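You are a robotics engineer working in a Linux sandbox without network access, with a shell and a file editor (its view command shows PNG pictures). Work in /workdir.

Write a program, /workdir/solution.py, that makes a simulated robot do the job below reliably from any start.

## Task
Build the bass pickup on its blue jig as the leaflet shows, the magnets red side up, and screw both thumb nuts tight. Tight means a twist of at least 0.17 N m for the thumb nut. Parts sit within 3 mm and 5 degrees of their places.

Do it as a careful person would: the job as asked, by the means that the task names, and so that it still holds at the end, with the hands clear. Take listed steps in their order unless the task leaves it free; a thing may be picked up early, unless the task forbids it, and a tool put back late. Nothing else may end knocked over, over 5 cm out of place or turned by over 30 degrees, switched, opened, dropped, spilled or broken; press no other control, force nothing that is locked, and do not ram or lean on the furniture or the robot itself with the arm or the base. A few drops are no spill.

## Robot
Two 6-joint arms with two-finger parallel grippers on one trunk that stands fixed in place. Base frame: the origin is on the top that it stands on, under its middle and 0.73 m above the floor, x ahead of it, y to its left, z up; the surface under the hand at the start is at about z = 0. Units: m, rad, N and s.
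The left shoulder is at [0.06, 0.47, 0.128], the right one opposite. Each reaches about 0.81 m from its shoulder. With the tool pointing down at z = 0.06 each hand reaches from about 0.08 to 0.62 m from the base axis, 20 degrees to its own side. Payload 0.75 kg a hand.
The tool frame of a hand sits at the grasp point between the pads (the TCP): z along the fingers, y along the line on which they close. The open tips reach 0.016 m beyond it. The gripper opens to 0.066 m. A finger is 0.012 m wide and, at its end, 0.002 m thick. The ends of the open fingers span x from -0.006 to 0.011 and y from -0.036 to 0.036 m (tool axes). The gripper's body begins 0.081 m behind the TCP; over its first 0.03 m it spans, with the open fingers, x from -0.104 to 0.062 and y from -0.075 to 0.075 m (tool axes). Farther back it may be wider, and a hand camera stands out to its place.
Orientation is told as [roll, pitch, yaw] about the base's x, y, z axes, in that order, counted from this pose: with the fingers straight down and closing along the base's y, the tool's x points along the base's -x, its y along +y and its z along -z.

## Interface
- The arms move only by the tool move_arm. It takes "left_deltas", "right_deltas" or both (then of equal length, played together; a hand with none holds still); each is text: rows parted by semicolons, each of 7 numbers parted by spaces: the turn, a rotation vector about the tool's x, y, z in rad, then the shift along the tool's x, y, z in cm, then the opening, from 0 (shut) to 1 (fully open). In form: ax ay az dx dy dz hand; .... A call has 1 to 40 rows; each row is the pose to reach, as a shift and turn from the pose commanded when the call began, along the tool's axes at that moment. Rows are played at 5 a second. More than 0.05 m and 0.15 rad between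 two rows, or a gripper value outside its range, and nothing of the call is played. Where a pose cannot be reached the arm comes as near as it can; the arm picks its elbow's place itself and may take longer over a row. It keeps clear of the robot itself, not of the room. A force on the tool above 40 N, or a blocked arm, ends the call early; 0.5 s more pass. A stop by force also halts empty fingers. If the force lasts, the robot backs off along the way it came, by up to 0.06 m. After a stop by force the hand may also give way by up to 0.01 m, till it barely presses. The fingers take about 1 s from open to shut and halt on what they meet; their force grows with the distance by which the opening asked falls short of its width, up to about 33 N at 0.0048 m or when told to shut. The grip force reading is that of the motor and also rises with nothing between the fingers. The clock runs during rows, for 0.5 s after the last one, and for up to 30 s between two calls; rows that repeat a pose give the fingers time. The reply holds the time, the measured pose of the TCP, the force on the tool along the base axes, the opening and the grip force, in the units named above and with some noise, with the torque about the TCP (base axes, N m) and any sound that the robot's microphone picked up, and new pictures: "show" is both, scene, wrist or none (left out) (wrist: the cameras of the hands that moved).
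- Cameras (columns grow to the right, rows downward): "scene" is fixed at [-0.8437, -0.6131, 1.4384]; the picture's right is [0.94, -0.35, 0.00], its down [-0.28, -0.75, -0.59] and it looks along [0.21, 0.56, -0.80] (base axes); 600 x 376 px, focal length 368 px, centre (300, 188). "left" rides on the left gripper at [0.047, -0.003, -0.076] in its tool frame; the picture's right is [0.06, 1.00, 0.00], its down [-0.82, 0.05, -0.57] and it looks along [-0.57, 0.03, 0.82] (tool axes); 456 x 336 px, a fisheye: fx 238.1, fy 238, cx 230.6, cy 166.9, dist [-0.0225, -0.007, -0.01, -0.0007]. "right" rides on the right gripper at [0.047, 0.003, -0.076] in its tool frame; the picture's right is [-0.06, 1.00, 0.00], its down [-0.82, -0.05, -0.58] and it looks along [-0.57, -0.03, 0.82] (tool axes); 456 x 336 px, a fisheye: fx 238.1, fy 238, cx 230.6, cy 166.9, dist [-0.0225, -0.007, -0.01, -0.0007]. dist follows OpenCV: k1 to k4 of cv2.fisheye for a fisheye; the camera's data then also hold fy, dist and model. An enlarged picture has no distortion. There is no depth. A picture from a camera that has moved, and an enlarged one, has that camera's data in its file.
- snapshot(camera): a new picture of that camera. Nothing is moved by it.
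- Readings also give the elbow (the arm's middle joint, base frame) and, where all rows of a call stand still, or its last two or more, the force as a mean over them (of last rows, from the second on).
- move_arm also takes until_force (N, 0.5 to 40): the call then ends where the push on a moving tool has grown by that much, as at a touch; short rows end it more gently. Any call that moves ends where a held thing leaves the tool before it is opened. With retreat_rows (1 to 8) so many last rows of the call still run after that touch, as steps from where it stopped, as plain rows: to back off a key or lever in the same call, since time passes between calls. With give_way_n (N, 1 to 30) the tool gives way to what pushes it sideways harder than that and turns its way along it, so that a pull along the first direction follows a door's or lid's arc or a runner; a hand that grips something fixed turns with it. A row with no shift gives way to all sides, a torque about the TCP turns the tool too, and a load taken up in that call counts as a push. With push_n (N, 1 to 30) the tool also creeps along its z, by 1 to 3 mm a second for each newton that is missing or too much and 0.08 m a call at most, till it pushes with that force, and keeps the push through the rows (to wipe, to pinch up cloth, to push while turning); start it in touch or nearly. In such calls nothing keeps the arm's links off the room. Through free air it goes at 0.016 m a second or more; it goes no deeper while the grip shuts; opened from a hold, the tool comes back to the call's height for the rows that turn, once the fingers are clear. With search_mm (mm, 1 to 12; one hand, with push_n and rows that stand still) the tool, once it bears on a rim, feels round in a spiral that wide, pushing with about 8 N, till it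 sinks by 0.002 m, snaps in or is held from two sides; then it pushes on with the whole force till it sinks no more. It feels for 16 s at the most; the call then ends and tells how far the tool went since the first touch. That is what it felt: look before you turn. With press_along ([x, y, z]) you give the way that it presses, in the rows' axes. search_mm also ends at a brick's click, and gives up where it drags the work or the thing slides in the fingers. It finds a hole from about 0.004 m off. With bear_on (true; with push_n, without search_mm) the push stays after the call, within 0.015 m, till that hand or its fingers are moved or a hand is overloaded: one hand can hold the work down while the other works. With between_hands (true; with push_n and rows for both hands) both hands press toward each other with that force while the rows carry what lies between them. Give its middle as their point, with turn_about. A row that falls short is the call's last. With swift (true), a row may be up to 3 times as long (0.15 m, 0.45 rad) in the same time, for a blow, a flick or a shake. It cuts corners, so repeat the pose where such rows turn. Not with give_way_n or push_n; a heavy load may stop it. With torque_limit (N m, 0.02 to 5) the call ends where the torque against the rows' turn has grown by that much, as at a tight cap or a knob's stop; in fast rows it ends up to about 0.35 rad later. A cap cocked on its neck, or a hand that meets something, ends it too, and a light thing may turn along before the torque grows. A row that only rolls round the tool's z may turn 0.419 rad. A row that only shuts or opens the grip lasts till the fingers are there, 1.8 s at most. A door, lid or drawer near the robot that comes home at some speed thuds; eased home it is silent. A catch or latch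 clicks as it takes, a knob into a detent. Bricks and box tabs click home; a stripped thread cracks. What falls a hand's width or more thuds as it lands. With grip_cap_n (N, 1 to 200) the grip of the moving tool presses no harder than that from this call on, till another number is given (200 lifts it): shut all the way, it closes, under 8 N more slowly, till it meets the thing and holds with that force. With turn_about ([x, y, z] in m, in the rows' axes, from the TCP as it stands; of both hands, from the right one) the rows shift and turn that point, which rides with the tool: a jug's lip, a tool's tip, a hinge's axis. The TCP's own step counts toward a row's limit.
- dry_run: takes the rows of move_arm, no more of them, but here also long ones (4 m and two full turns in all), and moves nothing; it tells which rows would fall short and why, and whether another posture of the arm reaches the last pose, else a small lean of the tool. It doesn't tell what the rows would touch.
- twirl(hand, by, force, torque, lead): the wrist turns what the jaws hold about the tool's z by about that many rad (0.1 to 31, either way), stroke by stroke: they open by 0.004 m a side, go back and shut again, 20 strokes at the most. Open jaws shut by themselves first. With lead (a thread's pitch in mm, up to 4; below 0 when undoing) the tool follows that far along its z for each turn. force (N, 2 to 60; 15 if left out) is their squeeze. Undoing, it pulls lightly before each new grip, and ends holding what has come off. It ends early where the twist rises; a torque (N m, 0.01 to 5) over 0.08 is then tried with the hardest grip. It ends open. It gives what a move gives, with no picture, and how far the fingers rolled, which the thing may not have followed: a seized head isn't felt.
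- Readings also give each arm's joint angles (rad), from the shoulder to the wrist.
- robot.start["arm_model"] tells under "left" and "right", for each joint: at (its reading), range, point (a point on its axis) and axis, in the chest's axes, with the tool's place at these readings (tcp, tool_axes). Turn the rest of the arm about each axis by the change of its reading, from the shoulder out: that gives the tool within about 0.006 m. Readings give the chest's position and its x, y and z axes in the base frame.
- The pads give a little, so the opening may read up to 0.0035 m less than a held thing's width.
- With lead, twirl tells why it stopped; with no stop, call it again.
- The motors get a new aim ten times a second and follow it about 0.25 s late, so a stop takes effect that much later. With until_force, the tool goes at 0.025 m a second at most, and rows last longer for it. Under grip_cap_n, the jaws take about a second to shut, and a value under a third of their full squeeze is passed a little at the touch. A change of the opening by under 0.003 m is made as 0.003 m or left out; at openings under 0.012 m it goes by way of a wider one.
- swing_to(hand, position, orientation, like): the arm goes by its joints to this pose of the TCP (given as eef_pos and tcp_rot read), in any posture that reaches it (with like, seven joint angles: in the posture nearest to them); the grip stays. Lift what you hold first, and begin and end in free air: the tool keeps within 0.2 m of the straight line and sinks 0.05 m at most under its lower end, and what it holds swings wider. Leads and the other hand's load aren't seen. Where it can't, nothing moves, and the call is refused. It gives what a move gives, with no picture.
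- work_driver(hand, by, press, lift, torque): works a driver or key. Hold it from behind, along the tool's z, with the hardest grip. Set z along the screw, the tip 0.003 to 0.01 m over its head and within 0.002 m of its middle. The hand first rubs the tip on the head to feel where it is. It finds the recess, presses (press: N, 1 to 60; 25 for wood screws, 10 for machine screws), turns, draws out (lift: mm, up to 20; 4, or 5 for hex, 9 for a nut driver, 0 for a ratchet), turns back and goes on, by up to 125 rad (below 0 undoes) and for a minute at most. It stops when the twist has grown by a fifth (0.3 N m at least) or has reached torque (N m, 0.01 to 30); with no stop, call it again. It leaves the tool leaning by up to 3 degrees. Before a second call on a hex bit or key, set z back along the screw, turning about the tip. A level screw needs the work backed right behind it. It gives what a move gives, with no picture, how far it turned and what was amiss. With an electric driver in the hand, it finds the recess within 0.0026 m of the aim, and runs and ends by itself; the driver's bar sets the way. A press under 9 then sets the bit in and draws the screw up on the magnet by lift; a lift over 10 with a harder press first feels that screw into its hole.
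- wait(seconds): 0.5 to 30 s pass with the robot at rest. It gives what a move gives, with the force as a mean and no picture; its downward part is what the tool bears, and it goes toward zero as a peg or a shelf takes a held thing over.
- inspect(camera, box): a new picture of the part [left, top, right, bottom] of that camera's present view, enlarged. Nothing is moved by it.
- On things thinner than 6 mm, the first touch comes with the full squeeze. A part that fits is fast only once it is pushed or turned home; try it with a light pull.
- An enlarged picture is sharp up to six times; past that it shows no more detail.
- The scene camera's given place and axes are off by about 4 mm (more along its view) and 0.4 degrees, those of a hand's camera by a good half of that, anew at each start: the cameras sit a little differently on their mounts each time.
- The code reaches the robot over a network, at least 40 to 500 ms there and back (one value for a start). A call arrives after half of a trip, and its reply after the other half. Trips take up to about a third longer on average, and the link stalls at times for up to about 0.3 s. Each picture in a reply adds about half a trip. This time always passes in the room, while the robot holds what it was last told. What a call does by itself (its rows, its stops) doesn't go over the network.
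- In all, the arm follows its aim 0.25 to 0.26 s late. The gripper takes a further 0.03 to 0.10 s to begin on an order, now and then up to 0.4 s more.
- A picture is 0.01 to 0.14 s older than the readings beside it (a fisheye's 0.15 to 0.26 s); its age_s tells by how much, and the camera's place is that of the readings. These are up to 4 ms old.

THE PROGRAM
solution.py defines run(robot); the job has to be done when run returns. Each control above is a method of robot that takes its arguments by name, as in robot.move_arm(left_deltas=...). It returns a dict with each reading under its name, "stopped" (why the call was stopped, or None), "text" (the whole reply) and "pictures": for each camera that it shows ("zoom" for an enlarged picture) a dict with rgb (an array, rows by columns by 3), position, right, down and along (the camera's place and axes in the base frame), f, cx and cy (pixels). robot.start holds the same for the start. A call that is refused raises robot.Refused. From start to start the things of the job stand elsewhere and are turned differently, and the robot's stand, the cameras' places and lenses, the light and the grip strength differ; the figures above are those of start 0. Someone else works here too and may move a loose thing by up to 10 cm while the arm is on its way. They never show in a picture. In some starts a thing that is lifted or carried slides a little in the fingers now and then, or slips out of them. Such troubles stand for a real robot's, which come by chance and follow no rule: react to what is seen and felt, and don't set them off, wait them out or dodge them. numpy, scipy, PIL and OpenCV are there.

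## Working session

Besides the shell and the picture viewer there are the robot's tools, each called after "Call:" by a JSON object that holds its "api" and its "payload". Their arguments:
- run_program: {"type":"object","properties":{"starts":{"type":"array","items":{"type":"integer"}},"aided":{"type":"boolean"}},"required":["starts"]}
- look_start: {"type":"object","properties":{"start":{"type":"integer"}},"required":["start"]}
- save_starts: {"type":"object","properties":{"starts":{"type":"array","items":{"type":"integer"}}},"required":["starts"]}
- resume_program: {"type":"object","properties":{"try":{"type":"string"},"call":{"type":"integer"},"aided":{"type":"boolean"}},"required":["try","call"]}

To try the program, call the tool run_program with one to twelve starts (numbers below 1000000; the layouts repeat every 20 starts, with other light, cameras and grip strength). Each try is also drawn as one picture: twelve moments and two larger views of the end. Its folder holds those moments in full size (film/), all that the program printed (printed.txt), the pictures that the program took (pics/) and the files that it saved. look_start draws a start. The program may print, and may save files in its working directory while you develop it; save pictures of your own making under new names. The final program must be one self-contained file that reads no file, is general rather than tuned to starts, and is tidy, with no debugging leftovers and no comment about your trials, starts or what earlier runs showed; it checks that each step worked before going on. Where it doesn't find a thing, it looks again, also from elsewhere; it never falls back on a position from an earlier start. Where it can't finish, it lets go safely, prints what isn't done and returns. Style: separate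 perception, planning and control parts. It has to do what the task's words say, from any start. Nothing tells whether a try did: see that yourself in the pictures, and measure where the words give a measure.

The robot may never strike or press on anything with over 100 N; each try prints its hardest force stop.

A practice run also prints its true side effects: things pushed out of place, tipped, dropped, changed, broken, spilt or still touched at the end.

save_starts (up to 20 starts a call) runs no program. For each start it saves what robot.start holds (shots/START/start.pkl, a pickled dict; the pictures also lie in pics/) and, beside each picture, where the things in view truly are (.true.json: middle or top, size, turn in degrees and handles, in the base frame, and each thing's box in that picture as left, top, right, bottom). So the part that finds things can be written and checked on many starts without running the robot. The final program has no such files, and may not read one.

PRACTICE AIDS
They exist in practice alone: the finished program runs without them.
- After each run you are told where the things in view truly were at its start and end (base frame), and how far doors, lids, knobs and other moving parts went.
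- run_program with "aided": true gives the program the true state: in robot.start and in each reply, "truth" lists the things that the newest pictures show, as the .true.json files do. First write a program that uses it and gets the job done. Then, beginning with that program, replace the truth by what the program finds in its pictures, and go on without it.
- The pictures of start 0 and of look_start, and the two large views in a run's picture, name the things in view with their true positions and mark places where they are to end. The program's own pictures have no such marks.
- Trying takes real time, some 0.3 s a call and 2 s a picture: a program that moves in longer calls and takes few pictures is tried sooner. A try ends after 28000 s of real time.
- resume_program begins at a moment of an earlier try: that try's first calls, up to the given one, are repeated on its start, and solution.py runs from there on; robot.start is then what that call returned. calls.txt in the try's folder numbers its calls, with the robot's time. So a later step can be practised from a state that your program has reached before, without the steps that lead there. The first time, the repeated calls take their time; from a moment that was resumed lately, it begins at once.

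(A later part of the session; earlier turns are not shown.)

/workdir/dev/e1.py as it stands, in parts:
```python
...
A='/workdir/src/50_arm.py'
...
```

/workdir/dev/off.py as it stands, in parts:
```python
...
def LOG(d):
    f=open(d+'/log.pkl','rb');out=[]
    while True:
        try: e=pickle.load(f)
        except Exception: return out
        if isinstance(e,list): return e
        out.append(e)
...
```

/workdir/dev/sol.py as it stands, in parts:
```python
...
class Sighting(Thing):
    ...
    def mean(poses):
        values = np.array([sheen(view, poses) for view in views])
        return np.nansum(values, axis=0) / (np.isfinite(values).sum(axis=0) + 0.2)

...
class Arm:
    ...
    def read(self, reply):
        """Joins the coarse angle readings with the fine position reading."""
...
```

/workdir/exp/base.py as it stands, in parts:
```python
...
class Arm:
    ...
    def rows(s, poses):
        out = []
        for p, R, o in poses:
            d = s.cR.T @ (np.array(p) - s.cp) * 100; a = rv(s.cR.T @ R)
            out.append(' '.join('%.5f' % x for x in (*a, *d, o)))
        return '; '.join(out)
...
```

```bash
cd /workdir; for s in 60 61 62 65 66 67 68 70 74 79; do echo == $s $(tail -1 runs/026_start$s/dev.txt); awk '/MOVE thumb nut/{p=1} p' runs/026_start$s/dev.txt | awk '/MOVE thumb/{printf "\nMOVE %s %s %s: ",$6,$10,$11} /  nut /{printf "n"} /STOP/{printf "(S%s)",$5} /TWIST/{printf " T%s/%s/%d/%.2f/%d ",$4,substr($5,1,1),$6,$7,$8} /STATE 17/{printf "\nRETIGHT "} /LOST/{printf " LOST "}' | grep -v SPOT; echo; done; cat dev/nuts.py; ls runs/026_start64; tail -5 runs/026_start64/printed.txt
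```

```text
== 60 [769 1398s] real 4113 s, cpu 215 s, 274 MB

MOVE 15 (left seat: nnnnnnn(S11)n T0.24/F/-50/0.20/32 n T0.24/F/-50/0.23/33 n T0.24/F/-50/0.19/33 n(S4) T0.24/T/-34/-0.07/33 n(S3) T0.22/T/-16/-0.17/32 
MOVE 16 (right seat: nnnnnnn(S12)n(S5) T0.24/T/37/-0.26/32 n(S4) T0.24/T/35/-0.18/32 
RETIGHT nn(S3) T0.24/T/-8/-0.20/33 n(S5) T0.24/T/-39/-0.20/32 

== 61 [944 1864s] real 4733 s, cpu 309 s, 349 MB

MOVE 15 (left seat: nnnnnnn(S11)n T0.24/F/-50/0.19/32 n(S5) T0.24/T/-46/-0.06/32 n(S3) T0.24/T/-20/-0.06/33 
MOVE 16 (right seat: nnnnnnn(S12)n(S5) T0.24/T/35/-0.16/33 n T0.24/F/50/0.20/33 n(S3) T0.24/T/29/-0.19/33 
RETIGHT nn(S3) T0.24/T/-13/-0.17/32 n(S3) T0.24/T/-17/-0.13/33 

== 62 [745 1390s] real 4196 s, cpu 167 s, 275 MB

MOVE 15 (left seat: nnnnnnn(S11)n T0.24/F/-51/0.14/31 n T0.24/F/-51/0.17/32 n T0.24/F/-51/0.07/31 n T0.24/F/-50/0.18/31 n(S3) T0.22/T/-15/-0.05/31 n(S3) T0.21/T/-17/-0.08/31 
MOVE 16 (right seat: nnnnnnn(S12)n(S5) T0.24/T/48/-0.08/31 n(S3) T0.24/T/17/-0.10/32 
RETIGHT nn T0.24/F/-50/0.32/31 n T0.24/F/-50/0.25/31 n T0.24/F/-50/0.30/32 n T0.24/F/-50/0.28/31 n(S3) T0.22/T/-8/-0.13/32 n(S2) T0.21/T/-6/-0.10/32 

== 65 [729 1402s] real 3986 s, cpu 180 s, 275 MB

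MOVE 15 (left seat: nnnnnnn(S12)n T0.24/F/-50/0.16/33 n(S5) T0.24/T/-48/-0.01/32 n(S3) T0.24/T/-15/-0.05/32 
MOVE 16 (right seat: nnnnnnn(S11)n T0.24/F/50/0.22/33 n(S4) T0.24/T/29/-0.17/32 n(S3) T0.24/T/22/-0.19/33 
RETIGHT nn(S3) T0.24/T/-16/-0.14/33 n T0.24/F/-50/0.27/33 n(S3) T0.24/T/-26/-0.17/33 

== 66 [814 1791s] real 4425 s, cpu 189 s, 274 MB

MOVE 15 (left seat: nnnnnnn(S12)n T0.24/F/-50/0.16/33 n(S5) T0.24/T/-40/-0.02/33 n(S3) T0.24/T/-15/-0.09/32 
MOVE 16 (right seat: nnnnnnn(S11)n(S5) T0.24/T/36/-0.25/32 n(S5) T0.24/T/42/-0.22/33 
RETIGHT nn(S3) T0.24/T/-17/-0.27/32 n(S3) T0.24/T/-20/-0.18/33 

== 67 [791 1846s] real 4693 s, cpu 186 s, 274 MB

MOVE 15 (left seat: nnnnnnn(S10)n T0.24/F/-50/0.20/30 n(S3) T0.24/T/-7/-0.21/31 n(S4) T0.24/T/-41/-0.17/30 
MOVE 16 (left seat: nnnnnnn(S11)n(S4) T0.24/T/-30/-0.23/30 n(S3) T0.24/T/-19/-0.28/31 
RETIGHT nn(S3) T0.24/T/-18/-0.23/30 n(S3) T0.24/T/-5/-0.20/30 

== 68 [683 1297s] real 3944 s, cpu 169 s, 275 MB

MOVE 15 (left seat: nnnnnnn(S11)n T0.24/F/-50/0.11/32 n(S3) T0.24/T/-6/-0.12/33 n(S3) T0.24/T/-21/-0.13/33 
MOVE 16 (left seat: nnnnnnn(S16)n(S3) T0.24/T/-16/-0.22/32 n(S3) T0.24/T/-12/-0.30/32 
RETIGHT nn(S3) T0.24/T/-12/-0.26/32 n(S3) T0.24/T/-12/-0.30/33 

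== 70 [717 1414s] real 3980 s, cpu 166 s, 275 MB

MOVE 15 (left seat: nnnnnnn(S12)n T0.24/F/-50/0.16/30 n(S3) T0.24/T/-17/-0.08/30 n(S3) T0.24/T/-15/-0.06/30 
MOVE 16 (left seat: nnnnnnn(S12)n(S4) T0.24/T/-29/-0.13/30 n(S3) T0.24/T/-12/-0.17/30 
RETIGHT nn(S3) T0.24/T/-15/-0.13/31 n(S3) T0.24/T/-17/-0.13/31 

== 74 [762 1596s] real 4091 s, cpu 160 s, 298 MB

MOVE 15 (left seat: nnnnnnn(S10)n T0.24/F/-50/0.19/33 n T0.24/F/-50/0.13/33 n(S3) T0.24/T/-13/-0.11/32 n(S3) T0.24/T/-20/-0.10/32 
MOVE 16 (left seat: nnnnnnn(S11)n(S4) T0.24/T/-25/-0.26/32 n(S3) T0.24/T/-10/-0.33/33 
RETIGHT nn(S3) T0.24/T/-5/-0.31/32 n(S3) T0.24/T/-5/-0.28/32 

== 79 [742 1325s] real 3956 s, cpu 175 s, 275 MB

MOVE 15 (left seat: nnnnnnn(S11)n T0.24/F/-50/0.18/32 n T0.24/F/-50/0.15/33 n(S3) T0.24/T/-15/-0.15/33 n(S3) T0.24/T/-19/-0.07/33 
MOVE 16 (left seat: nnnnnnn(S12)n(S3) T0.24/T/-24/-0.22/32 n(S3) T0.24/T/-17/-0.24/33 
RETIGHT nn(S3) T0.24/T/-9/-0.17/33 n(S5) T0.24/T/-45/-0.17/32 

import sys
from off import *
for run in sys.argv[1:]:
    d=min(glob.glob('/workdir/runs/'+run+'*'),key=len);log=LOG(d);st=log[0][2];print('##',run)
    last=None;n=0;prev=st;pend=None;yaw={}
    for name,kw,r in log[1:]:
        if name=='resume': n=kw['n'];prev=r;continue
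        n+=1
        if r.get('truth') and pend:
            T=[t for t in r['truth'] if t['name']=='thumb nut' and np.hypot(*(np.array(t['centre'][:2])-pend[1][:2]))<0.02]
            if T:
                k=round(T[0]['centre'][1],2);y=T[0]['yaw'];print(pend[0],'| nut %6.1f z %.1f'%(wrap((y-yaw.get(k,y))*DEG)/DEG,T[0]['centre'][2]*1e3));yaw[k]=y;pend=None
        if name=='move_arm' and 'torque_limit' in kw:
            s='left' if 'left_deltas' in kw else 'right'
            dp=(np.array(r[s+'_eef_pos'])-prev[s+'_eef_pos'])*1e3
            if pend: print(pend[0])
            pend=('%d %s lim %.2f %s roll %6.1f dp %s w %.1f>%.1f F %.0f tq %.2f>%.2f f %s'%(n,s[0],kw['torque_limit'],'T' if r['stopped'] else '-',(r[s+'_joint angles'][6]-prev[s+'_joint angles'][6])/DEG,np.round(dp,1),prev[s+'_gripper_width']*1e3,r[s+'_gripper_width']*1e3,r[s+'_grip_force'],prev[s+'_wrist_torque'][2],r[s+'_wrist_torque'][2],np.round(r[s+'_ft_force'])),np.array(r[s+'_eef_pos']))
        if 'left_eef_pos' in r: prev=r
    if pend: print(pend[0])
calls.txt
dev.txt
extra.pkl
film
film.png
log.pkl
o
pics
printed.txt
solution.py
states.pkl
Not finished: a thumb nut could not be shown to be tight
```

```bash
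cd /workdir/dev; python3 nuts.py 026_start69 026_start64 026_start62 | cut -c1-130 | grep -v "lim 0.08 -"
```

```text
## 026_start69
612 l lim 0.08 T roll -241.6 dp [-1.   0.4 -0.4] w 23.2>22.8 F 21 tq 0.04>-0.12 f [-0.  1.  4.]
623 l lim 0.24 - roll  -50.6 dp [-2.3 -1.3  0. ] w 22.8>22.8 F 21 tq 0.01>0.16 f [-2.  0.  5.]
632 l lim 0.24 - roll  -50.9 dp [-1.9 -2.  -0.4] w 23.2>23.2 F 21 tq 0.01>0.17 f [ 0. -2.  6.]
640 l lim 0.24 - roll  -50.6 dp [-1.9 -2.3  0.3] w 22.8>22.8 F 22 tq 0.01>0.18 f [-2. -2.  0.]
648 l lim 0.24 - roll  -51.1 dp [-1.7 -0.9  0.4] w 22.8>22.8 F 21 tq 0.11>0.12 f [-1.  1.  0.]
658 l lim 0.22 - roll  -51.0 dp [-2.4 -1.3  0.3] w 22.8>22.8 F 22 tq -0.04>0.12 f [-1.  1.  2.]
666 l lim 0.21 - roll  -50.9 dp [-1.6 -0.7  0.5] w 23.2>23.2 F 21 tq 0.04>0.10 f [-1.  1. -2.]
674 l lim 0.20 - roll  -51.3 dp [-1.6 -1.6  0.4] w 22.8>22.8 F 21 tq -0.02>0.14 f [-1.  2. -1.]
685 l lim 0.19 - roll  -51.1 dp [ 0.3 -0.7  0.3] w 22.8>22.8 F 21 tq 0.02>0.09 f [ 1. -1. -0.]
765 r lim 0.08 T roll  222.3 dp [-1.2  0.1  0. ] w 22.8>22.8 F 21 tq -0.01>-0.16 f [-1.  2.  1.]
775 r lim 0.24 - roll   50.9 dp [ 1.7 -2.4  0.1] w 22.8>22.8 F 22 tq -0.04>0.15 f [-1. -4.  1.]
783 r lim 0.24 - roll   50.9 dp [ 1.3 -1.4  0.4] w 23.2>23.2 F 21 tq 0.06>0.14 f [-0. -1.  0.]
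792 r lim 0.24 - roll   50.4 dp [ 1.4 -1.1  0.1] w 22.8>23.2 F 21 tq 0.06>0.24 f [-0. -2.  0.]
801 r lim 0.24 - roll   50.8 dp [ 2.2  0.  -0.7] w 22.8>22.8 F 21 tq 0.05>0.13 f [2. 1. 3.]
810 r lim 0.22 - roll   50.7 dp [ 1.3 -1.1  0.1] w 22.8>22.8 F 21 tq 0.04>0.17 f [2. 0. 2.]
819 r lim 0.21 - roll   50.6 dp [-0.4 -1.2  0.5] w 22.8>22.8 F 21 tq -0.01>0.18 f [-1. -3.  0.]
827 r lim 0.20 - roll   51.1 dp [1.1 0.2 0.1] w 23.2>23.2 F 21 tq 0.06>0.06 f [ 2.  0. -0.]
835 r lim 0.19 - roll   51.0 dp [ 1.7 -0.2  0.4] w 22.8>23.2 F 21 tq 0.02>0.16 f [ 1. -1. -1.]
852 l lim 0.24 - roll  -50.6 dp [-0.4 -2.   0.1] w 22.8>22.8 F 21 tq -0.02>0.17 f [ 0. -3. -1.]
860 l lim 0.24 - roll  -51.1 dp [ 0.3 -1.7  0.2] w 23.2>22.8 F 21 tq 0.02>0.10 f [-1.  0. -0.]
868 l lim 0.24 - roll  -50.7 dp [-0.9 -1.4  0.5] w 22.8>23.2 F 21 tq -0.01>0.14 f [-1.  1. -1.]
877 l lim 0.24 - roll  -50.5 dp [-0.5 -1.7  0.1] w 22.8>22.8 F 21 tq -0.03>0.13 f [-0. -0. -0.]
885 l lim 0.22 - roll  -51.0 dp [ 0.8 -1.5  0.1] w 22.8>22.8 F 21 tq -0.11>0.13 f [-0. -1. -0.]
893 l lim 0.21 - roll  -50.6 dp [ 2.7 -0.4  0.5] w 22.8>23.2 F 21 tq 0.08>0.19 f [ 1. -2.  0.]
903 l lim 0.20 - roll  -51.0 dp [3.6 1.  0. ] w 22.8>22.8 F 22 tq -0.01>0.19 f [ 3. -2.  1.]
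912 l lim 0.19 - roll  -51.1 dp [2.1 0.4 0.3] w 22.8>22.4 F 21 tq -0.01>0.20 f [ 1. -0. -0.]
928 r lim 0.24 - roll   50.9 dp [ 1.2 -0.6  0.2] w 22.8>22.8 F 21 tq -0.04>0.15 f [ 2.  2. -0.]
936 r lim 0.24 - roll   50.8 dp [1.7 0.4 0.2] w 22.8>22.8 F 21 tq 0.01>0.14 f [-0.  1. -1.]
944 r lim 0.24 - roll   50.9 dp [0.9 0.  0.3] w 22.8>22.8 F 21 tq -0.03>0.14 f [ 1. -2.  0.]
952 r lim 0.24 - roll   50.9 dp [1.  0.9 0.2] w 23.2>22.8 F 21 tq -0.01>0.09 f [0. 0. 0.]
963 r lim 0.22 - roll   50.5 dp [ 1.5  1.5 -0.3] w 23.2>23.2 F 22 tq 0.03>0.11 f [ 0. -0.  0.]
972 r lim 0.21 - roll   50.6 dp [0.5 1.6 0.9] w 22.8>23.2 F 21 tq 0.00>0.19 f [2. 1. 0.]
980 r lim 0.20 - roll   50.8 dp [ 1.3 -0.2 -0.1] w 22.4>22.8 F 21 tq 0.03>0.13 f [ 0. -2.  1.]
988 r lim 0.19 - roll   50.9 dp [0.2 1.1 0.1] w 22.4>22.8 F 21 tq 0.00>0.16 f [-0. -1.  0.]
## 026_start64
538 l lim 0.08 T roll -289.1 dp [-0.4 -0.7 -0.6] w 22.6>22.4 F 26 tq 0.02>-0.13 f [-0. -0.  2.]
546 l lim 0.24 - roll  -51.0 dp [-1.   1.6  0.1] w 22.6>22.9 F 25 tq 0.07>0.23 f [-3.  4. -0.]
557 l lim 0.24 - roll  -51.2 dp [-2.   1.3 -0.1] w 22.6>22.6 F 26 tq 0.03>0.10 f [-2.  2.  2.]
565 l lim 0.24 - roll  -51.0 dp [-1.8  0.9 -0.2] w 22.6>22.6 F 26 tq -0.02>0.10 f [-3.  4.  1.]
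575 l lim 0.24 - roll  -50.8 dp [-0.8  0.2 -0.1] w 22.9>22.9 F 26 tq -0.07>0.04 f [-1.  1. -0.]
583 l lim 0.22 - roll  -50.9 dp [-1.8  0.2  0. ] w 22.6>22.6 F 26 tq 0.04>0.07 f [-4.  2. -0.]
593 l lim 0.21 - roll  -50.6 dp [-1.  -0.2  0. ] w 22.9>22.9 F 26 tq -0.02>0.05 f [-3.  1.  0.]
603 l lim 0.20 - roll  -50.8 dp [-1.4 -0.4 -0.3] w 22.6>22.6 F 26 tq 0.04>0.03 f [-2.  2.  0.]
611 l lim 0.19 - roll  -51.0 dp [-0.7 -0.8 -0.2] w 22.6>22.6 F 26 tq -0.01>0.07 f [-3.  2.  0.]
687 r lim 0.08 T roll  201.9 dp [-0.5 -0.4 -0.4] w 22.6>22.6 F 26 tq -0.02>-0.10 f [-0. -1.  0.]
696 r lim 0.24 - roll   50.8 dp [ 2.2 -0.8 -0.4] w 22.6>22.9 F 26 tq 0.01>0.12 f [ 2.  1. -1.]
704 r lim 0.24 - roll   50.8 dp [ 2.   0.3 -0.5] w 22.6>22.9 F 26 tq 0.01>0.09 f [ 2.  1. -1.]
712 r lim 0.24 - roll   50.8 dp [ 1.7 -0.6  0.1] w 22.9>22.9 F 26 tq 0.07>0.20 f [ 1. -1.  0.]
721 r lim 0.24 - roll   51.2 dp [ 1.2 -1.3  1.2] w 22.6>22.6 F 26 tq -0.01>0.07 f [-1. -4.  0.]
729 r lim 0.22 - roll   50.9 dp [2.2 0.5 0.9] w 22.9>22.6 F 26 tq -0.05>0.07 f [ 1. -0.  4.]
737 r lim 0.21 - roll   51.1 dp [ 1.4 -0.2  0.4] w 22.9>22.9 F 26 tq 0.02>0.03 f [ 1. -1. -0.]
746 r lim 0.20 - roll   51.1 dp [1.1 1.2 0.1] w 22.6>22.9 F 26 tq 0.05>0.24 f [2. 4. 5.]
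755 r lim 0.19 T roll   17.9 dp [ 0.4  0.1 -0.1] w 22.6>23.1 F 25 tq 0.01>-0.06 f [1. 0. 1.]
770 l lim 0.24 - roll  -50.9 dp [-1.3 -1.1 -0.3] w 22.9>22.9 F 26 tq 0.04>0.05 f [-0. -2.  0.]
778 l lim 0.24 - roll  -50.9 dp [-0.9 -0.9 -0.1] w 22.6>22.6 F 26 tq -0.04>0.09 f [-1.  0.  0.]
786 l lim 0.24 - roll  -50.9 dp [-0.7 -1.2  0.1] w 22.9>22.9 F 26 tq 0.06>0.05 f [-1.  1.  1.]
794 l lim 0.24 - roll  -50.8 dp [-0.7 -2.3 -0.1] w 22.6>22.6 F 26 tq 0.02>0.07 f [-0. -1. -1.]
802 l lim 0.22 - roll  -51.3 dp [-0.2 -2.   0. ] w 22.6>22.6 F 26 tq -0.02>0.09 f [-2. -1. -1.]
812 l lim 0.21 - roll  -50.9 dp [ 0.  -1.3 -0.4] w 22.9>22.9 F 26 tq 0.00>0.08 f [ 2. -4. -0.]
821 l lim 0.20 - roll  -50.8 dp [ 0.4 -1.1 -0.2] w 22.6>22.6 F 26 tq 0.01>0.07 f [ 2. -2. -0.]
830 l lim 0.19 - roll  -50.4 dp [ 0.9 -1.2 -0.1] w 22.9>22.9 F 26 tq -0.06>0.07 f [ 2. -4.  0.]
## 026_start62
532 l lim 0.08 T roll -189.9 dp [ 0.4 -1.1 -0.2] w 22.7>22.7 F 32 tq -0.04>-0.08 f [ 1. -1.  1.]
540 l lim 0.24 - roll  -51.0 dp [-1.1 -1.2 -0.5] w 22.4>22.7 F 32 tq -0.02>0.14 f [-2. -2.  4.]
548 l lim 0.24 - roll  -51.1 dp [-0.7 -1.1  0.1] w 22.4>22.4 F 32 tq -0.04>0.17 f [-1.  2.  1.]
556 l lim 0.24 - roll  -51.2 dp [-0.7 -1.6 -0.5] w 22.7>22.7 F 32 tq 0.00>0.07 f [ 0. -1. -0.]
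564 l lim 0.24 - roll  -50.6 dp [ 0.2 -2.  -0.2] w 22.7>22.7 F 32 tq 0.06>0.18 f [ 0. -4.  0.]
572 l lim 0.22 T roll  -15.3 dp [ 0.1 -0.6 -0.2] w 22.7>22.7 F 32 tq -0.04>-0.05 f [-1.  0.  0.]
581 l lim 0.21 T roll  -17.1 dp [ 1.5  1.4 -0.1] w 22.4>22.7 F 31 tq 0.06>-0.08 f [-0.  2.  5.]
655 r lim 0.08 T roll  192.3 dp [-1.4 -1.3 -0.6] w 22.4>22.4 F 32 tq -0.03>-0.12 f [ 0. -0.  3.]
666 r lim 0.24 T roll   48.9 dp [-0.5 -1.6 -0.1] w 22.4>22.7 F 32 tq 0.04>-0.08 f [-1.  0.  2.]
675 r lim 0.24 T roll   17.5 dp [ 0.5  0.6 -0.2] w 22.7>22.7 F 32 tq 0.02>-0.10 f [1. 2. 0.]
692 l lim 0.24 - roll  -50.3 dp [3.  0.8 0.1] w 22.7>22.7 F 32 tq 0.04>0.32 f [ 1. -0.  0.]
703 l lim 0.24 - roll  -50.8 dp [2.6 0.9 0. ] w 22.7>22.7 F 32 tq 0.04>0.25 f [-0.  0.  1.]
711 l lim 0.24 - roll  -50.5 dp [2.  1.  0.2] w 22.7>22.7 F 32 tq 0.02>0.30 f [ 1. -1. -0.]
720 l lim 0.24 - roll  -50.9 dp [ 3.5  1.7 -0.1] w 22.7>22.7 F 32 tq 0.05>0.28 f [1. 1. 1.]
731 l lim 0.22 T roll   -8.8 dp [0.1 0.2 0. ] w 22.4>23.0 F 32 tq 0.02>-0.13 f [ 0. -1.  0.]
739 l lim 0.21 T roll   -6.4 dp [ 0.3 -0.2  0. ] w 22.4>23.0 F 32 tq -0.01>-0.10 f [-1. -2.  1.]
```

```bash
cd /workdir/dev; python3 nuts.py 023_start23 023_start31 023_start32 023_start33 023_start36 023_start37 023_start38 025_start55 022_start10 022_start0 022_start2 | sed -E 's/dp \[[^]]*\] w [0-9.>]* //; s/ f \[[^]]*\]//' | grep -v "lim 0.08 -"; for d in ../runs/0{22,23,25,26}_*; do echo -n "$(basename $d | cut -c10-):$(grep -h gripped $d/dev.txt | awk '$5>10{print int($5)}' | sort -n | tail -1) "; done
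```

```text
## 023_start23
626 l lim 0.08 T roll -165.0 F 33 tq -0.03>-0.07 | nut -163.0 z 66.0
636 l lim 0.24 - roll  -50.9 F 33 tq 0.03>0.09 | nut  -41.0 z 66.0
646 l lim 0.24 T roll  -11.6 F 33 tq 0.05>-0.09 | nut   -5.0 z 66.0
656 l lim 0.24 T roll  -13.3 F 33 tq -0.04>-0.10 | nut   -3.0 z 66.0
733 r lim 0.08 T roll  209.8 F 33 tq 0.01>-0.13
744 r lim 0.24 T roll   29.9 F 33 tq 0.00>-0.16
752 r lim 0.24 - roll   50.8 F 33 tq 0.10>0.30
760 r lim 0.24 T roll   30.9 F 33 tq 0.00>-0.20
774 l lim 0.24 T roll   -8.7 F 33 tq 0.05>-0.19 | nut   10.0 z 66.0
781 l lim 0.24 T roll   -5.0 F 32 tq -0.04>-0.15 | nut    0.0 z 66.0
## 023_start31
675 l lim 0.08 T roll -212.8 F 27 tq 0.00>-0.11
684 l lim 0.24 - roll  -50.6 F 27 tq 0.00>0.14
692 l lim 0.24 - roll  -50.9 F 27 tq -0.06>0.08
702 l lim 0.24 - roll  -50.7 F 27 tq 0.01>0.19
711 l lim 0.24 - roll  -50.6 F 27 tq -0.01>0.20
719 l lim 0.22 T roll  -34.9 F 27 tq -0.05>-0.08
728 l lim 0.21 T roll  -19.1 F 27 tq -0.03>-0.07
815 r lim 0.08 T roll  186.1 F 27 tq 0.02>-0.17 | nut -178.0 z 66.0
824 r lim 0.24 - roll   50.4 F 27 tq 0.07>0.18 | nut  -21.0 z 66.0
835 r lim 0.24 T roll   30.3 F 27 tq -0.03>-0.18 | nut   -2.0 z 66.0
843 r lim 0.24 - roll   50.7 F 27 tq 0.02>0.22 | nut   -2.0 z 66.0
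853 r lim 0.24 T roll   33.7 F 27 tq -0.04>-0.16 | nut    0.0 z 66.0
868 l lim 0.24 - roll  -50.5 F 27 tq 0.02>0.22
876 l lim 0.24 T roll  -26.3 F 27 tq -0.04>-0.22
887 l lim 0.24 T roll  -13.3 F 26 tq 0.01>-0.15
## 023_start32
698 l lim 0.08 T roll -195.4 F 32 tq 0.01>-0.08 | nut  169.0 z 66.0
706 l lim 0.24 - roll  -50.6 F 33 tq -0.04>0.23 | nut  -32.0 z 66.0
714 l lim 0.24 - roll  -50.7 F 33 tq 0.03>0.09 | nut  -11.0 z 66.0
722 l lim 0.24 - roll  -50.7 F 33 tq 0.07>0.24 | nut   -5.0 z 66.0
730 l lim 0.24 T roll  -14.7 F 33 tq -0.04>-0.01 | nut   -1.0 z 66.0
739 l lim 0.22 T roll  -15.2 F 33 tq 0.00>-0.07 | nut   -1.0 z 66.0
812 l lim 0.08 T roll -185.4 F 33 tq 0.00>-0.15
820 l lim 0.24 - roll  -50.9 F 33 tq 0.09>0.14
831 l lim 0.24 T roll   -4.7 F 33 tq 0.00>-0.11
842 l lim 0.24 T roll  -15.3 F 33 tq 0.01>-0.12
859 l lim 0.24 - roll  -51.1 F 33 tq 0.05>0.22 | nut    0.0 z 66.0
868 l lim 0.24 T roll  -27.3 F 33 tq 0.04>-0.16 | nut    0.0 z 66.0
876 l lim 0.24 - roll  -50.9 F 33 tq 0.08>0.17 | nut    0.0 z 66.0
884 l lim 0.24 T roll  -32.6 F 33 tq 0.01>-0.15 | nut    0.0 z 66.0
## 023_start33
622 l lim 0.08 T roll -183.7 F 33 tq 0.01>-0.11 | nut  178.0 z 66.0
630 l lim 0.24 - roll  -50.8 F 33 tq 0.00>0.13 | nut  -36.0 z 66.0
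638 l lim 0.24 T roll  -17.1 F 32 tq -0.05>0.00 | nut   -6.0 z 66.0
647 l lim 0.24 - roll  -51.1 F 33 tq 0.01>0.12 | nut   -6.0 z 66.0
658 l lim 0.24 T roll  -32.9 F 33 tq -0.02>-0.05 | nut   -1.0 z 66.0
747 r lim 0.08 T roll  222.0 F 33 tq -0.04>-0.18
755 r lim 0.24 - roll   50.8 F 33 tq -0.04>0.28
763 r lim 0.24 T roll   20.0 F 33 tq 0.01>-0.12
774 r lim 0.24 T roll   14.5 F 32 tq 0.03>-0.16
790 l lim 0.24 T roll  -17.3 F 33 tq -0.01>-0.15 | nut    1.0 z 66.0
798 l lim 0.24 - roll  -50.9 F 33 tq 0.05>0.19 | nut    0.0 z 66.0
807 l lim 0.24 T roll  -44.9 F 32 tq 0.06>-0.10 | nut    0.0 z 66.0
## 023_start36
665 l lim 0.08 T roll -196.5 F 33 tq -0.04>-0.08 | nut  160.0 z 66.0
673 l lim 0.24 T roll  -43.0 F 33 tq 0.00>-0.05 | nut  -20.0 z 66.0
681 l lim 0.24 T roll  -18.4 F 33 tq -0.01>-0.04 | nut   -7.0 z 66.0
779 r lim 0.08 T roll  207.3 F 33 tq 0.02>-0.25
787 r lim 0.24 T roll   24.6 F 33 tq 0.00>-0.15
796 r lim 0.24 T roll   15.3 F 33 tq 0.00>-0.19
813 l lim 0.24 T roll  -14.2 F 33 tq 0.02>-0.15 | nut    1.0 z 66.0
821 l lim 0.24 T roll  -16.8 F 33 tq 0.01>-0.15 | nut    0.0 z 66.0
## 023_start37
702 l lim 0.08 T roll -235.3 F 26 tq 0.03>-0.07
713 l lim 0.24 - roll  -51.0 F 26 tq 0.00>0.03
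722 l lim 0.24 - roll  -50.9 F 26 tq 0.04>0.17
730 l lim 0.24 - roll  -50.8 F 26 tq 0.02>0.15
739 l lim 0.24 - roll  -51.1 F 26 tq -0.02>0.16
750 l lim 0.22 - roll  -50.6 F 26 tq 0.04>0.12
759 l lim 0.21 - roll  -50.7 F 26 tq 0.01>0.22
767 l lim 0.20 T roll  -16.1 F 26 tq 0.03>-0.06
775 l lim 0.19 T roll  -13.4 F 26 tq -0.03>-0.07
850 r lim 0.08 T roll  195.3 F 26 tq -0.09>-0.18 | nut  172.0 z 66.0
861 r lim 0.24 T roll   46.3 F 26 tq -0.03>-0.17 | nut  -25.0 z 66.0
869 r lim 0.24 - roll   50.8 F 26 tq 0.02>0.21 | nut   -1.0 z 66.0
878 r lim 0.24 - roll   50.9 F 26 tq -0.07>0.16 | nut    0.0 z 66.0
888 r lim 0.24 - roll   51.0 F 27 tq 0.05>0.18 | nut   -1.0 z 66.0
896 r lim 0.22 - roll   50.6 F 26 tq 0.03>0.28 | nut    0.0 z 66.0
905 r lim 0.21 - roll   50.8 F 26 tq 0.00>0.18 | nut    0.0 z 66.0
913 r lim 0.20 T roll   27.4 F 26 tq -0.01>-0.12 | nut    0.0 z 66.0
928 l lim 0.24 - roll  -50.4 F 27 tq -0.02>0.18
937 l lim 0.24 - roll  -50.6 F 26 tq -0.04>0.20
945 l lim 0.24 - roll  -51.1 F 26 tq -0.02>0.13
953 l lim 0.24 - roll  -50.7 F 26 tq 0.01>0.15
## 023_start38
668 l lim 0.08 T roll -197.6 F 32 tq 0.02>-0.14 | nut  168.0 z 66.0
678 l lim 0.24 - roll  -50.5 F 33 tq 0.01>0.19 | nut  -23.0 z 66.0
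688 l lim 0.24 - roll  -51.3 F 33 tq 0.02>0.06 | nut   -9.0 z 66.0
696 l lim 0.24 - roll  -50.7 F 33 tq 0.03>0.20 | nut   -4.0 z 66.0
704 l lim 0.24 T roll  -11.1 F 33 tq -0.03>-0.09 | nut    0.0 z 66.0
714 l lim 0.22 T roll  -19.0 F 33 tq 0.00>-0.01 | nut    0.0 z 66.0
792 r lim 0.08 T roll  191.2 F 33 tq 0.00>-0.20 | nut  161.0 z 66.0
800 r lim 0.24 T roll   27.5 F 33 tq 0.03>-0.16
810 r lim 0.24 T roll   23.1 F 33 tq -0.07>-0.12 | nut   -6.0 z 66.0
826 l lim 0.24 T roll  -19.4 F 33 tq -0.02>-0.12 | nut    1.0 z 66.0
835 l lim 0.24 T roll  -19.1 F 33 tq -0.03>-0.13 | nut    0.0 z 66.0
## 025_start55
705 l lim 0.08 T roll -202.7 F 27 tq 0.04>-0.09
713 l lim 0.24 - roll  -51.0 F 27 tq -0.01>0.15
721 l lim 0.24 - roll  -50.6 F 27 tq -0.01>0.18
729 l lim 0.24 - roll  -50.9 F 27 tq 0.02>0.16
740 l lim 0.24 T roll  -32.0 F 26 tq -0.04>-0.11
749 l lim 0.22 T roll  -19.0 F 27 tq 0.02>-0.16
824 r lim 0.08 T roll  196.0 F 28 tq 0.03>-0.16 | nut  164.0 z 66.0
832 r lim 0.24 T roll   46.4 F 27 tq 0.02>-0.17 | nut  -22.0 z 66.0
840 r lim 0.24 T roll   23.4 F 27 tq -0.01>-0.21 | nut    0.0 z 66.0
857 l lim 0.24 T roll  -13.6 F 26 tq -0.01>-0.20
868 l lim 0.24 - roll  -50.7 F 27 tq 0.06>0.34
876 l lim 0.24 T roll  -50.3 F 27 tq -0.03>-0.18
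## 022_start10
530 l lim 0.08 T roll -211.4 F 25 tq 0.02>-0.08 | nut  152.0 z 66.0
539 l lim 0.24 - roll  -51.0 F 25 tq 0.00>0.14 | nut  -29.0 z 66.0
548 l lim 0.24 T roll  -14.1 F 25 tq -0.02>-0.14 | nut   -6.0 z 66.0
556 l lim 0.24 - roll  -50.5 F 25 tq -0.02>0.14 | nut   -7.0 z 66.0
565 l lim 0.22 T roll  -32.2 F 26 tq -0.05>-0.08 | nut   -3.0 z 66.0
627 r lim 0.08 T roll  183.1 F 26 tq -0.04>-0.13 | nut -174.0 z 66.0
635 r lim 0.24 T roll   23.5 F 25 tq 0.00>-0.14 | nut  -22.0 z 66.0
643 r lim 0.24 - roll   50.9 F 25 tq 0.05>0.18 | nut   -1.0 z 66.0
651 r lim 0.24 T roll   34.0 F 25 tq -0.03>-0.18 | nut   -1.0 z 66.0
## 022_start0
633 l lim 0.08 T roll  -57.1 F 33 tq -0.05>-0.15
641 l lim 0.24 - roll  -50.4 F 33 tq 0.02>0.28
650 l lim 0.24 T roll  -11.7 F 32 tq 0.01>-0.16
657 l lim 0.24 T roll   -9.4 F 34 tq -0.04>-0.14
736 r lim 0.08 T roll  179.3 F 33 tq -0.06>-0.04 | nut -179.0 z 66.0
745 r lim 0.24 - roll   51.2 F 34 tq 0.06>0.18 | nut  -39.0 z 66.0
754 r lim 0.24 - roll   50.7 F 33 tq 0.05>0.05 | nut  -17.0 z 66.0
764 r lim 0.24 - roll   50.8 F 33 tq 0.02>0.19
## 022_start2
587 l lim 0.08 T roll -198.4 F 29 tq 0.03>-0.11 | nut  164.0 z 66.0
595 l lim 0.24 - roll  -50.6 F 29 tq -0.03>0.14 | nut  -26.0 z 66.0
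603 l lim 0.24 - roll  -51.2 F 29 tq -0.01>0.03 | nut  -13.0 z 66.0
611 l lim 0.24 - roll  -50.8 F 29 tq 0.04>0.22 | nut   -4.0 z 66.0
619 l lim 0.22 T roll  -12.2 F 29 tq -0.03>-0.05 | nut   -2.0 z 66.0
627 l lim 0.20 T roll  -15.6 F 29 tq 0.02>-0.13 | nut   -1.0 z 66.0
0:33 1:23 10:25 13:33 16:21 17:27 2:29 3:33 4:33 6:23 7:33 8:33 21:33 23:33 24:32 26:33 28:33 29:33 31:27 32:33 33:33 36:33 37:26 38:33 41:33 42:33 44:33 45:33 46:23 48:32 49:31 50:28 54:24 55:27 57:33 59:29 60:33 61:33 62:32 64:26 65:33 66:33 67:31 68:33 69:21 70:31 74:33 79:33 
```

```bash
cd /workdir/dev; cat > n2.py <<'E'
import sys
from off import *
from collections import defaultdict
for run in sys.argv[1:]:
    d=min(glob.glob('/workdir/runs/'+run+'*'),key=len);log=LOG(d);prev=log[0][2];A=defaultdict(list);txt=None
    for name,kw,r in log[1:]:
        if name=='move_arm':
            s='left' if 'left_deltas' in kw else 'right';rows=np.array([[float(v) for v in row.split()] for row in kw[s+'_deltas'].split(';')])
            if np.abs(rows[:,[0,1,3,4,5]]).max()==0 and abs(rows[-1,2])>.3:
                k=(s[0],'back' if rows[-1,2]<0 else 'lim%.1f'%kw.get('torque_limit',0),bool(r['stopped']));A[k].append(r[s+'_wrist_torque'][2])
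                if r['stopped'] and kw.get('torque_limit',0)>.1: txt=r['text']
        if 'left_eef_pos' in r: prev=r
    print(run,'; '.join('%s %s%s %.2f+-%.2f(%d)'%(k[0],k[1],'T'*k[2],np.mean(v),np.std(v),len(v)) for k,v in sorted(A.items())))
print(txt)
E
python3 n2.py 026_start69 026_start64 026_start62 026_start74 026_start60 026_start68 023_start37 023_start31
```

```text
026_start69 l back -0.03+-0.02(23); l lim0.1 0.03+-0.02(6); l lim0.1T -0.12+-0.00(1); l lim0.2 0.15+-0.03(16); r back -0.02+-0.02(23); r lim0.1 0.04+-0.02(6); r lim0.1T -0.16+-0.00(1); r lim0.2 0.15+-0.04(16)
026_start64 l back -0.04+-0.03(19); l lim0.1 0.04+-0.01(2); l lim0.1T -0.13+-0.00(1); l lim0.2 0.08+-0.04(16); r back -0.03+-0.02(15); r lim0.1 0.06+-0.03(6); r lim0.1T -0.10+-0.00(1); r lim0.2 0.12+-0.07(7); r lim0.2T -0.06+-0.00(1)
026_start62 l back -0.03+-0.03(18); l lim0.1 0.05+-0.02(6); l lim0.1T -0.08+-0.00(1); l lim0.2 0.21+-0.08(8); l lim0.2T -0.09+-0.03(4); r back -0.03+-0.03(9); r lim0.1 0.04+-0.02(6); r lim0.1T -0.12+-0.00(1); r lim0.2T -0.09+-0.01(2)
026_start74 l back -0.04+-0.02(21); l lim0.1 0.07+-0.02(12); l lim0.1T -0.12+-0.05(2); l lim0.2 0.16+-0.03(2); l lim0.2T -0.23+-0.09(6)
026_start60 l back -0.03+-0.02(14); l lim0.1 0.06+-0.02(6); l lim0.1T -0.04+-0.00(1); l lim0.2 0.21+-0.02(3); l lim0.2T -0.16+-0.05(4); r back -0.03+-0.01(9); r lim0.1 0.07+-0.02(6); r lim0.1T -0.23+-0.00(1); r lim0.2T -0.22+-0.04(2)
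026_start68 l back -0.03+-0.03(21); l lim0.1 0.06+-0.02(12); l lim0.1T -0.12+-0.03(2); l lim0.2 0.11+-0.00(1); l lim0.2T -0.22+-0.07(6)
023_start37 l back -0.02+-0.02(19); l lim0.1 0.04+-0.02(6); l lim0.1T -0.07+-0.00(1); l lim0.2 0.15+-0.05(10); l lim0.2T -0.07+-0.01(2); r back -0.03+-0.02(14); r lim0.1 0.05+-0.02(6); r lim0.1T -0.18+-0.00(1); r lim0.2 0.20+-0.04(5); r lim0.2T -0.15+-0.03(2)
023_start31 l back -0.02+-0.03(16); l lim0.1 0.06+-0.03(6); l lim0.1T -0.11+-0.00(1); l lim0.2 0.17+-0.05(5); l lim0.2T -0.13+-0.06(4); r back -0.01+-0.03(11); r lim0.1 0.05+-0.03(6); r lim0.1T -0.17+-0.00(1); r lim0.2 0.20+-0.02(2); r lim0.2T -0.17+-0.01(2)
time: 1756.4
left_eef_pos: [0.322, 0.0986, 0.0861]
left_tcp_rot: [-0.016, -0.03, 1.786]
left_ft_force: [-0.2, -0.6, 1.5]
left_wrist_torque: [0.05, -0.03, -0.15]
left_gripper_width: 0.023
left_grip_force: 26.4
left_joint angles: [0.967, 0.408, 0.0, 1.48, -0.026, 1.272, 2.761]
left_elbow: [0.1591, 0.3271, 0.3799]
right_eef_pos: [0.2984, -0.4004, 0.2018]
right_tcp_rot: [0.0, 0.009, -0.023]
right_ft_force: [-0.4, 0.2, 0.1]
right_wrist_torque: [-0.02, -0.02, 0.01]
right_gripper_width: 0.0658
right_grip_force: 0.0
right_joint angles: [0.283, -0.356, 0.0, 2.021, 0.003, 1.484, 0.305]
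right_elbow: [0.0131, -0.484, 0.43]
left joints allow a turn about the tool's z of: [5.76, -0.175]
chest position: [-0.0001, -0.0002, 0.128]
chest axes: [[1.0, 0.0, 0.0], [0.0, 1.0, 0.0], [0.0, 0.0, 1.0]]
stopped in row 3 (left hand): the torque grew by the amount asked; the commanded pose is now the measured one
```

```bash
cd /workdir/dev; grep -l twirl ../runs/*/calls.txt; cat > n3.py <<'E'
import sys
from off import *
for f in sorted(glob.glob('/workdir/runs/*/calls.txt')):
    if 'twirl' not in open(f).read(): continue
    d=f[:-10];log=LOG(d);st=log[0][2];print('##',d)
    for name,kw,r in log[1:]:
        if name=='twirl':
            s=kw['hand'];print(kw,r['time'],r[s+'_wrist_torque'],{k:v for k,v in r.items() if not k.startswith(('left','right','chest','text','pictures','truth','time'))})
E
python3 n3.py | cut -c1-500; cat drill.py | head -40
```

```text
../runs/019_start5/calls.txt
../runs/021_start5/calls.txt
## /workdir/runs/019_start5
{'hand': 'left', 'by': 6.28, 'lead': 1.0, 'torque': 0.25, 'force': 15} 909.4 [-0.03, 0.0, 0.02] {'stopped': None, 'fingers rolled': 6.283, 'strokes': 3}
{'hand': 'left', 'by': 12.56, 'lead': 1.0, 'torque': 0.25, 'force': 15} 958.4 [-0.06, -0.01, 0.02] {'stopped': None, 'fingers rolled': 12.566, 'strokes': 5}
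{'hand': 'left', 'by': 20, 'lead': 1.0, 'torque': 0.25, 'force': 15} 1050.9 [0.01, -0.01, -0.02] {'stopped': None, 'fingers rolled': 16.755, 'strokes': 7}
{'hand': 'left', 'by': 20, 'lead': 1.0, 'torque': 0.25, 'force': 15} 1104.3 [-0.01, -0.01, -0.01] {'stopped': 'it turns too hard, or the strokes slip, at about 0.18 N m', 'fingers rolled': 5.655, 'strokes': 4}
## /workdir/runs/021_start5
{'hand': 'right', 'by': 1.5, 'torque': 0.22, 'force': 30} 1207.0 [-0.04, 0.02, -0.02] {'stopped': 'the twist at the wrist rose to the torque asked for', 'fingers rolled': 0.14, 'strokes': 2}
PLAN = [(41, [0.3278, 0.1329, 0.2639, 0.3297, -0.1235, 0.232], {8: 0.3, 14: 0.5}, 18), (46, [0.3299, 0.126, 0.2316, 0.3129, -0.1615, 0.2328], {7: 0.8, 16: 0.3}, 18), (42, [0.3215, 0.1467, 0.2319, 0.3594, -0.2124, 0.2324], {12: 0.95, 14: 0.2, 15: 0.6}, 18), (45, [0.2845, 0.2118, 0.2876, 0.3309, -0.1208, 0.2318], {6: 0.5, 14: 0.85, 16: 0.9}, 18), (54, [0.3306, 0.2569, 0.2337, 0.3495, -0.042, 0.2335], {10: 0.2, 13: 0.7, 15: 0.15}, 18), (55, [0.3231, 0.1422, 0.2321, 0.3217, -0.1447, 0.2327], {9: 0.6, 14: 0.35, 15: 0.8}, 18), (59, [0.3461, 0.2346, 0.2329, 0.2758, -0.0831, 0.28], {0: 0.5, 1: 0.3, 2: 0.3, 4: 0.3}, 6), (44, [0.3203, 0.1504, 0.2761, 0.3317, -0.1179, 0.2316], {0: 0.25, 1: 0.6, 3: 0.6, 5: 0.5}, 6), (48, [0.341, 0.0894, 0.2313, 0.3135, -0.1617, 0.2328], {0: 0.75, 1: 0.45, 2: 0.9, 5: 0.2}, 6), (49, [0.3246, 0.1381, 0.2321, 0.3192, -0.1503, 0.2321], {0: 0.35, 1: 0.85, 3: 0.45, 4: 0.8}, 6), (50, [0.3396, 0.2444, 0.2569, 0.3411, -0.0852, 0.2314], {0: 0.6, 1: 0.15, 2: 0.7, 5: 0.9}, 6), (57, [0.2685, 0.1066, 0.2845, 0.2775, -0.0762, 0.2701], {0: 0.15, 1: 0.7, 3: 0.2, 4: 0.6}, 6)]

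_send0, _carry0, _prepare0 = Arm._send, Builder._carry, Builder.prepare
DRILL = {}
def _send(self, steps, aim, options):
    if getattr(self, 'drop', None) is not None and self.load and len(steps) > 3:
        k = max(1, int(self.drop * (len(steps) - 3))); self.drop = None; wide = min(1, (self.width + 0.012) / 0.066)
        rows = "; ".join(" ".join("%.5f" % v for v in (*step[3:], *step[:3] * 100, 0 if j < k else wide)) for j, step in enumerate(steps[:k + 2]))
        self.read(self.robot.move_arm(**{self.side + "_deltas": rows})); self.rebase(); self.grip(0)
        say('  DRILL', k, len(steps), self.tool[:3, 3] * 1e3)
        return False
    return _send0(self, steps, aim, options)
def _carry(self, arm, tool):
    if self.move.seat and SEATS.index(self.move.seat) in DRILL: arm.drop = DRILL.pop(SEATS.index(self.move.seat))
    return _carry0(self, arm, tool)
def _prepare(self):
    global LAST
    key = np.r_[REC.start['left_eef_pos'], REC.start['right_eef_pos']]
    s, k, d, LAST = min(PLAN, key=lambda p: np.linalg.norm(key - p[1])); DRILL.update(d); say('drill for', s, np.linalg.norm(key - k) * 1e3)
    _prepare0(self)
Arm._send, Builder._carry, Builder.prepare = _send, _carry, _prepare
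```

```bash
cd /workdir; wc -l src/*; grep -n "class Screwing" src/70_job*
```

```text
   112 src/00_head.py
   331 src/10_parts.py
   350 src/20_vision.py
   134 src/25_search.py
    90 src/30_kin.py
    58 src/35_calib.py
   364 src/40_plan.py
   267 src/50_arm.py
   370 src/60_scout.py
   402 src/70_job.py
  2478 total
125:class Screwing:
```

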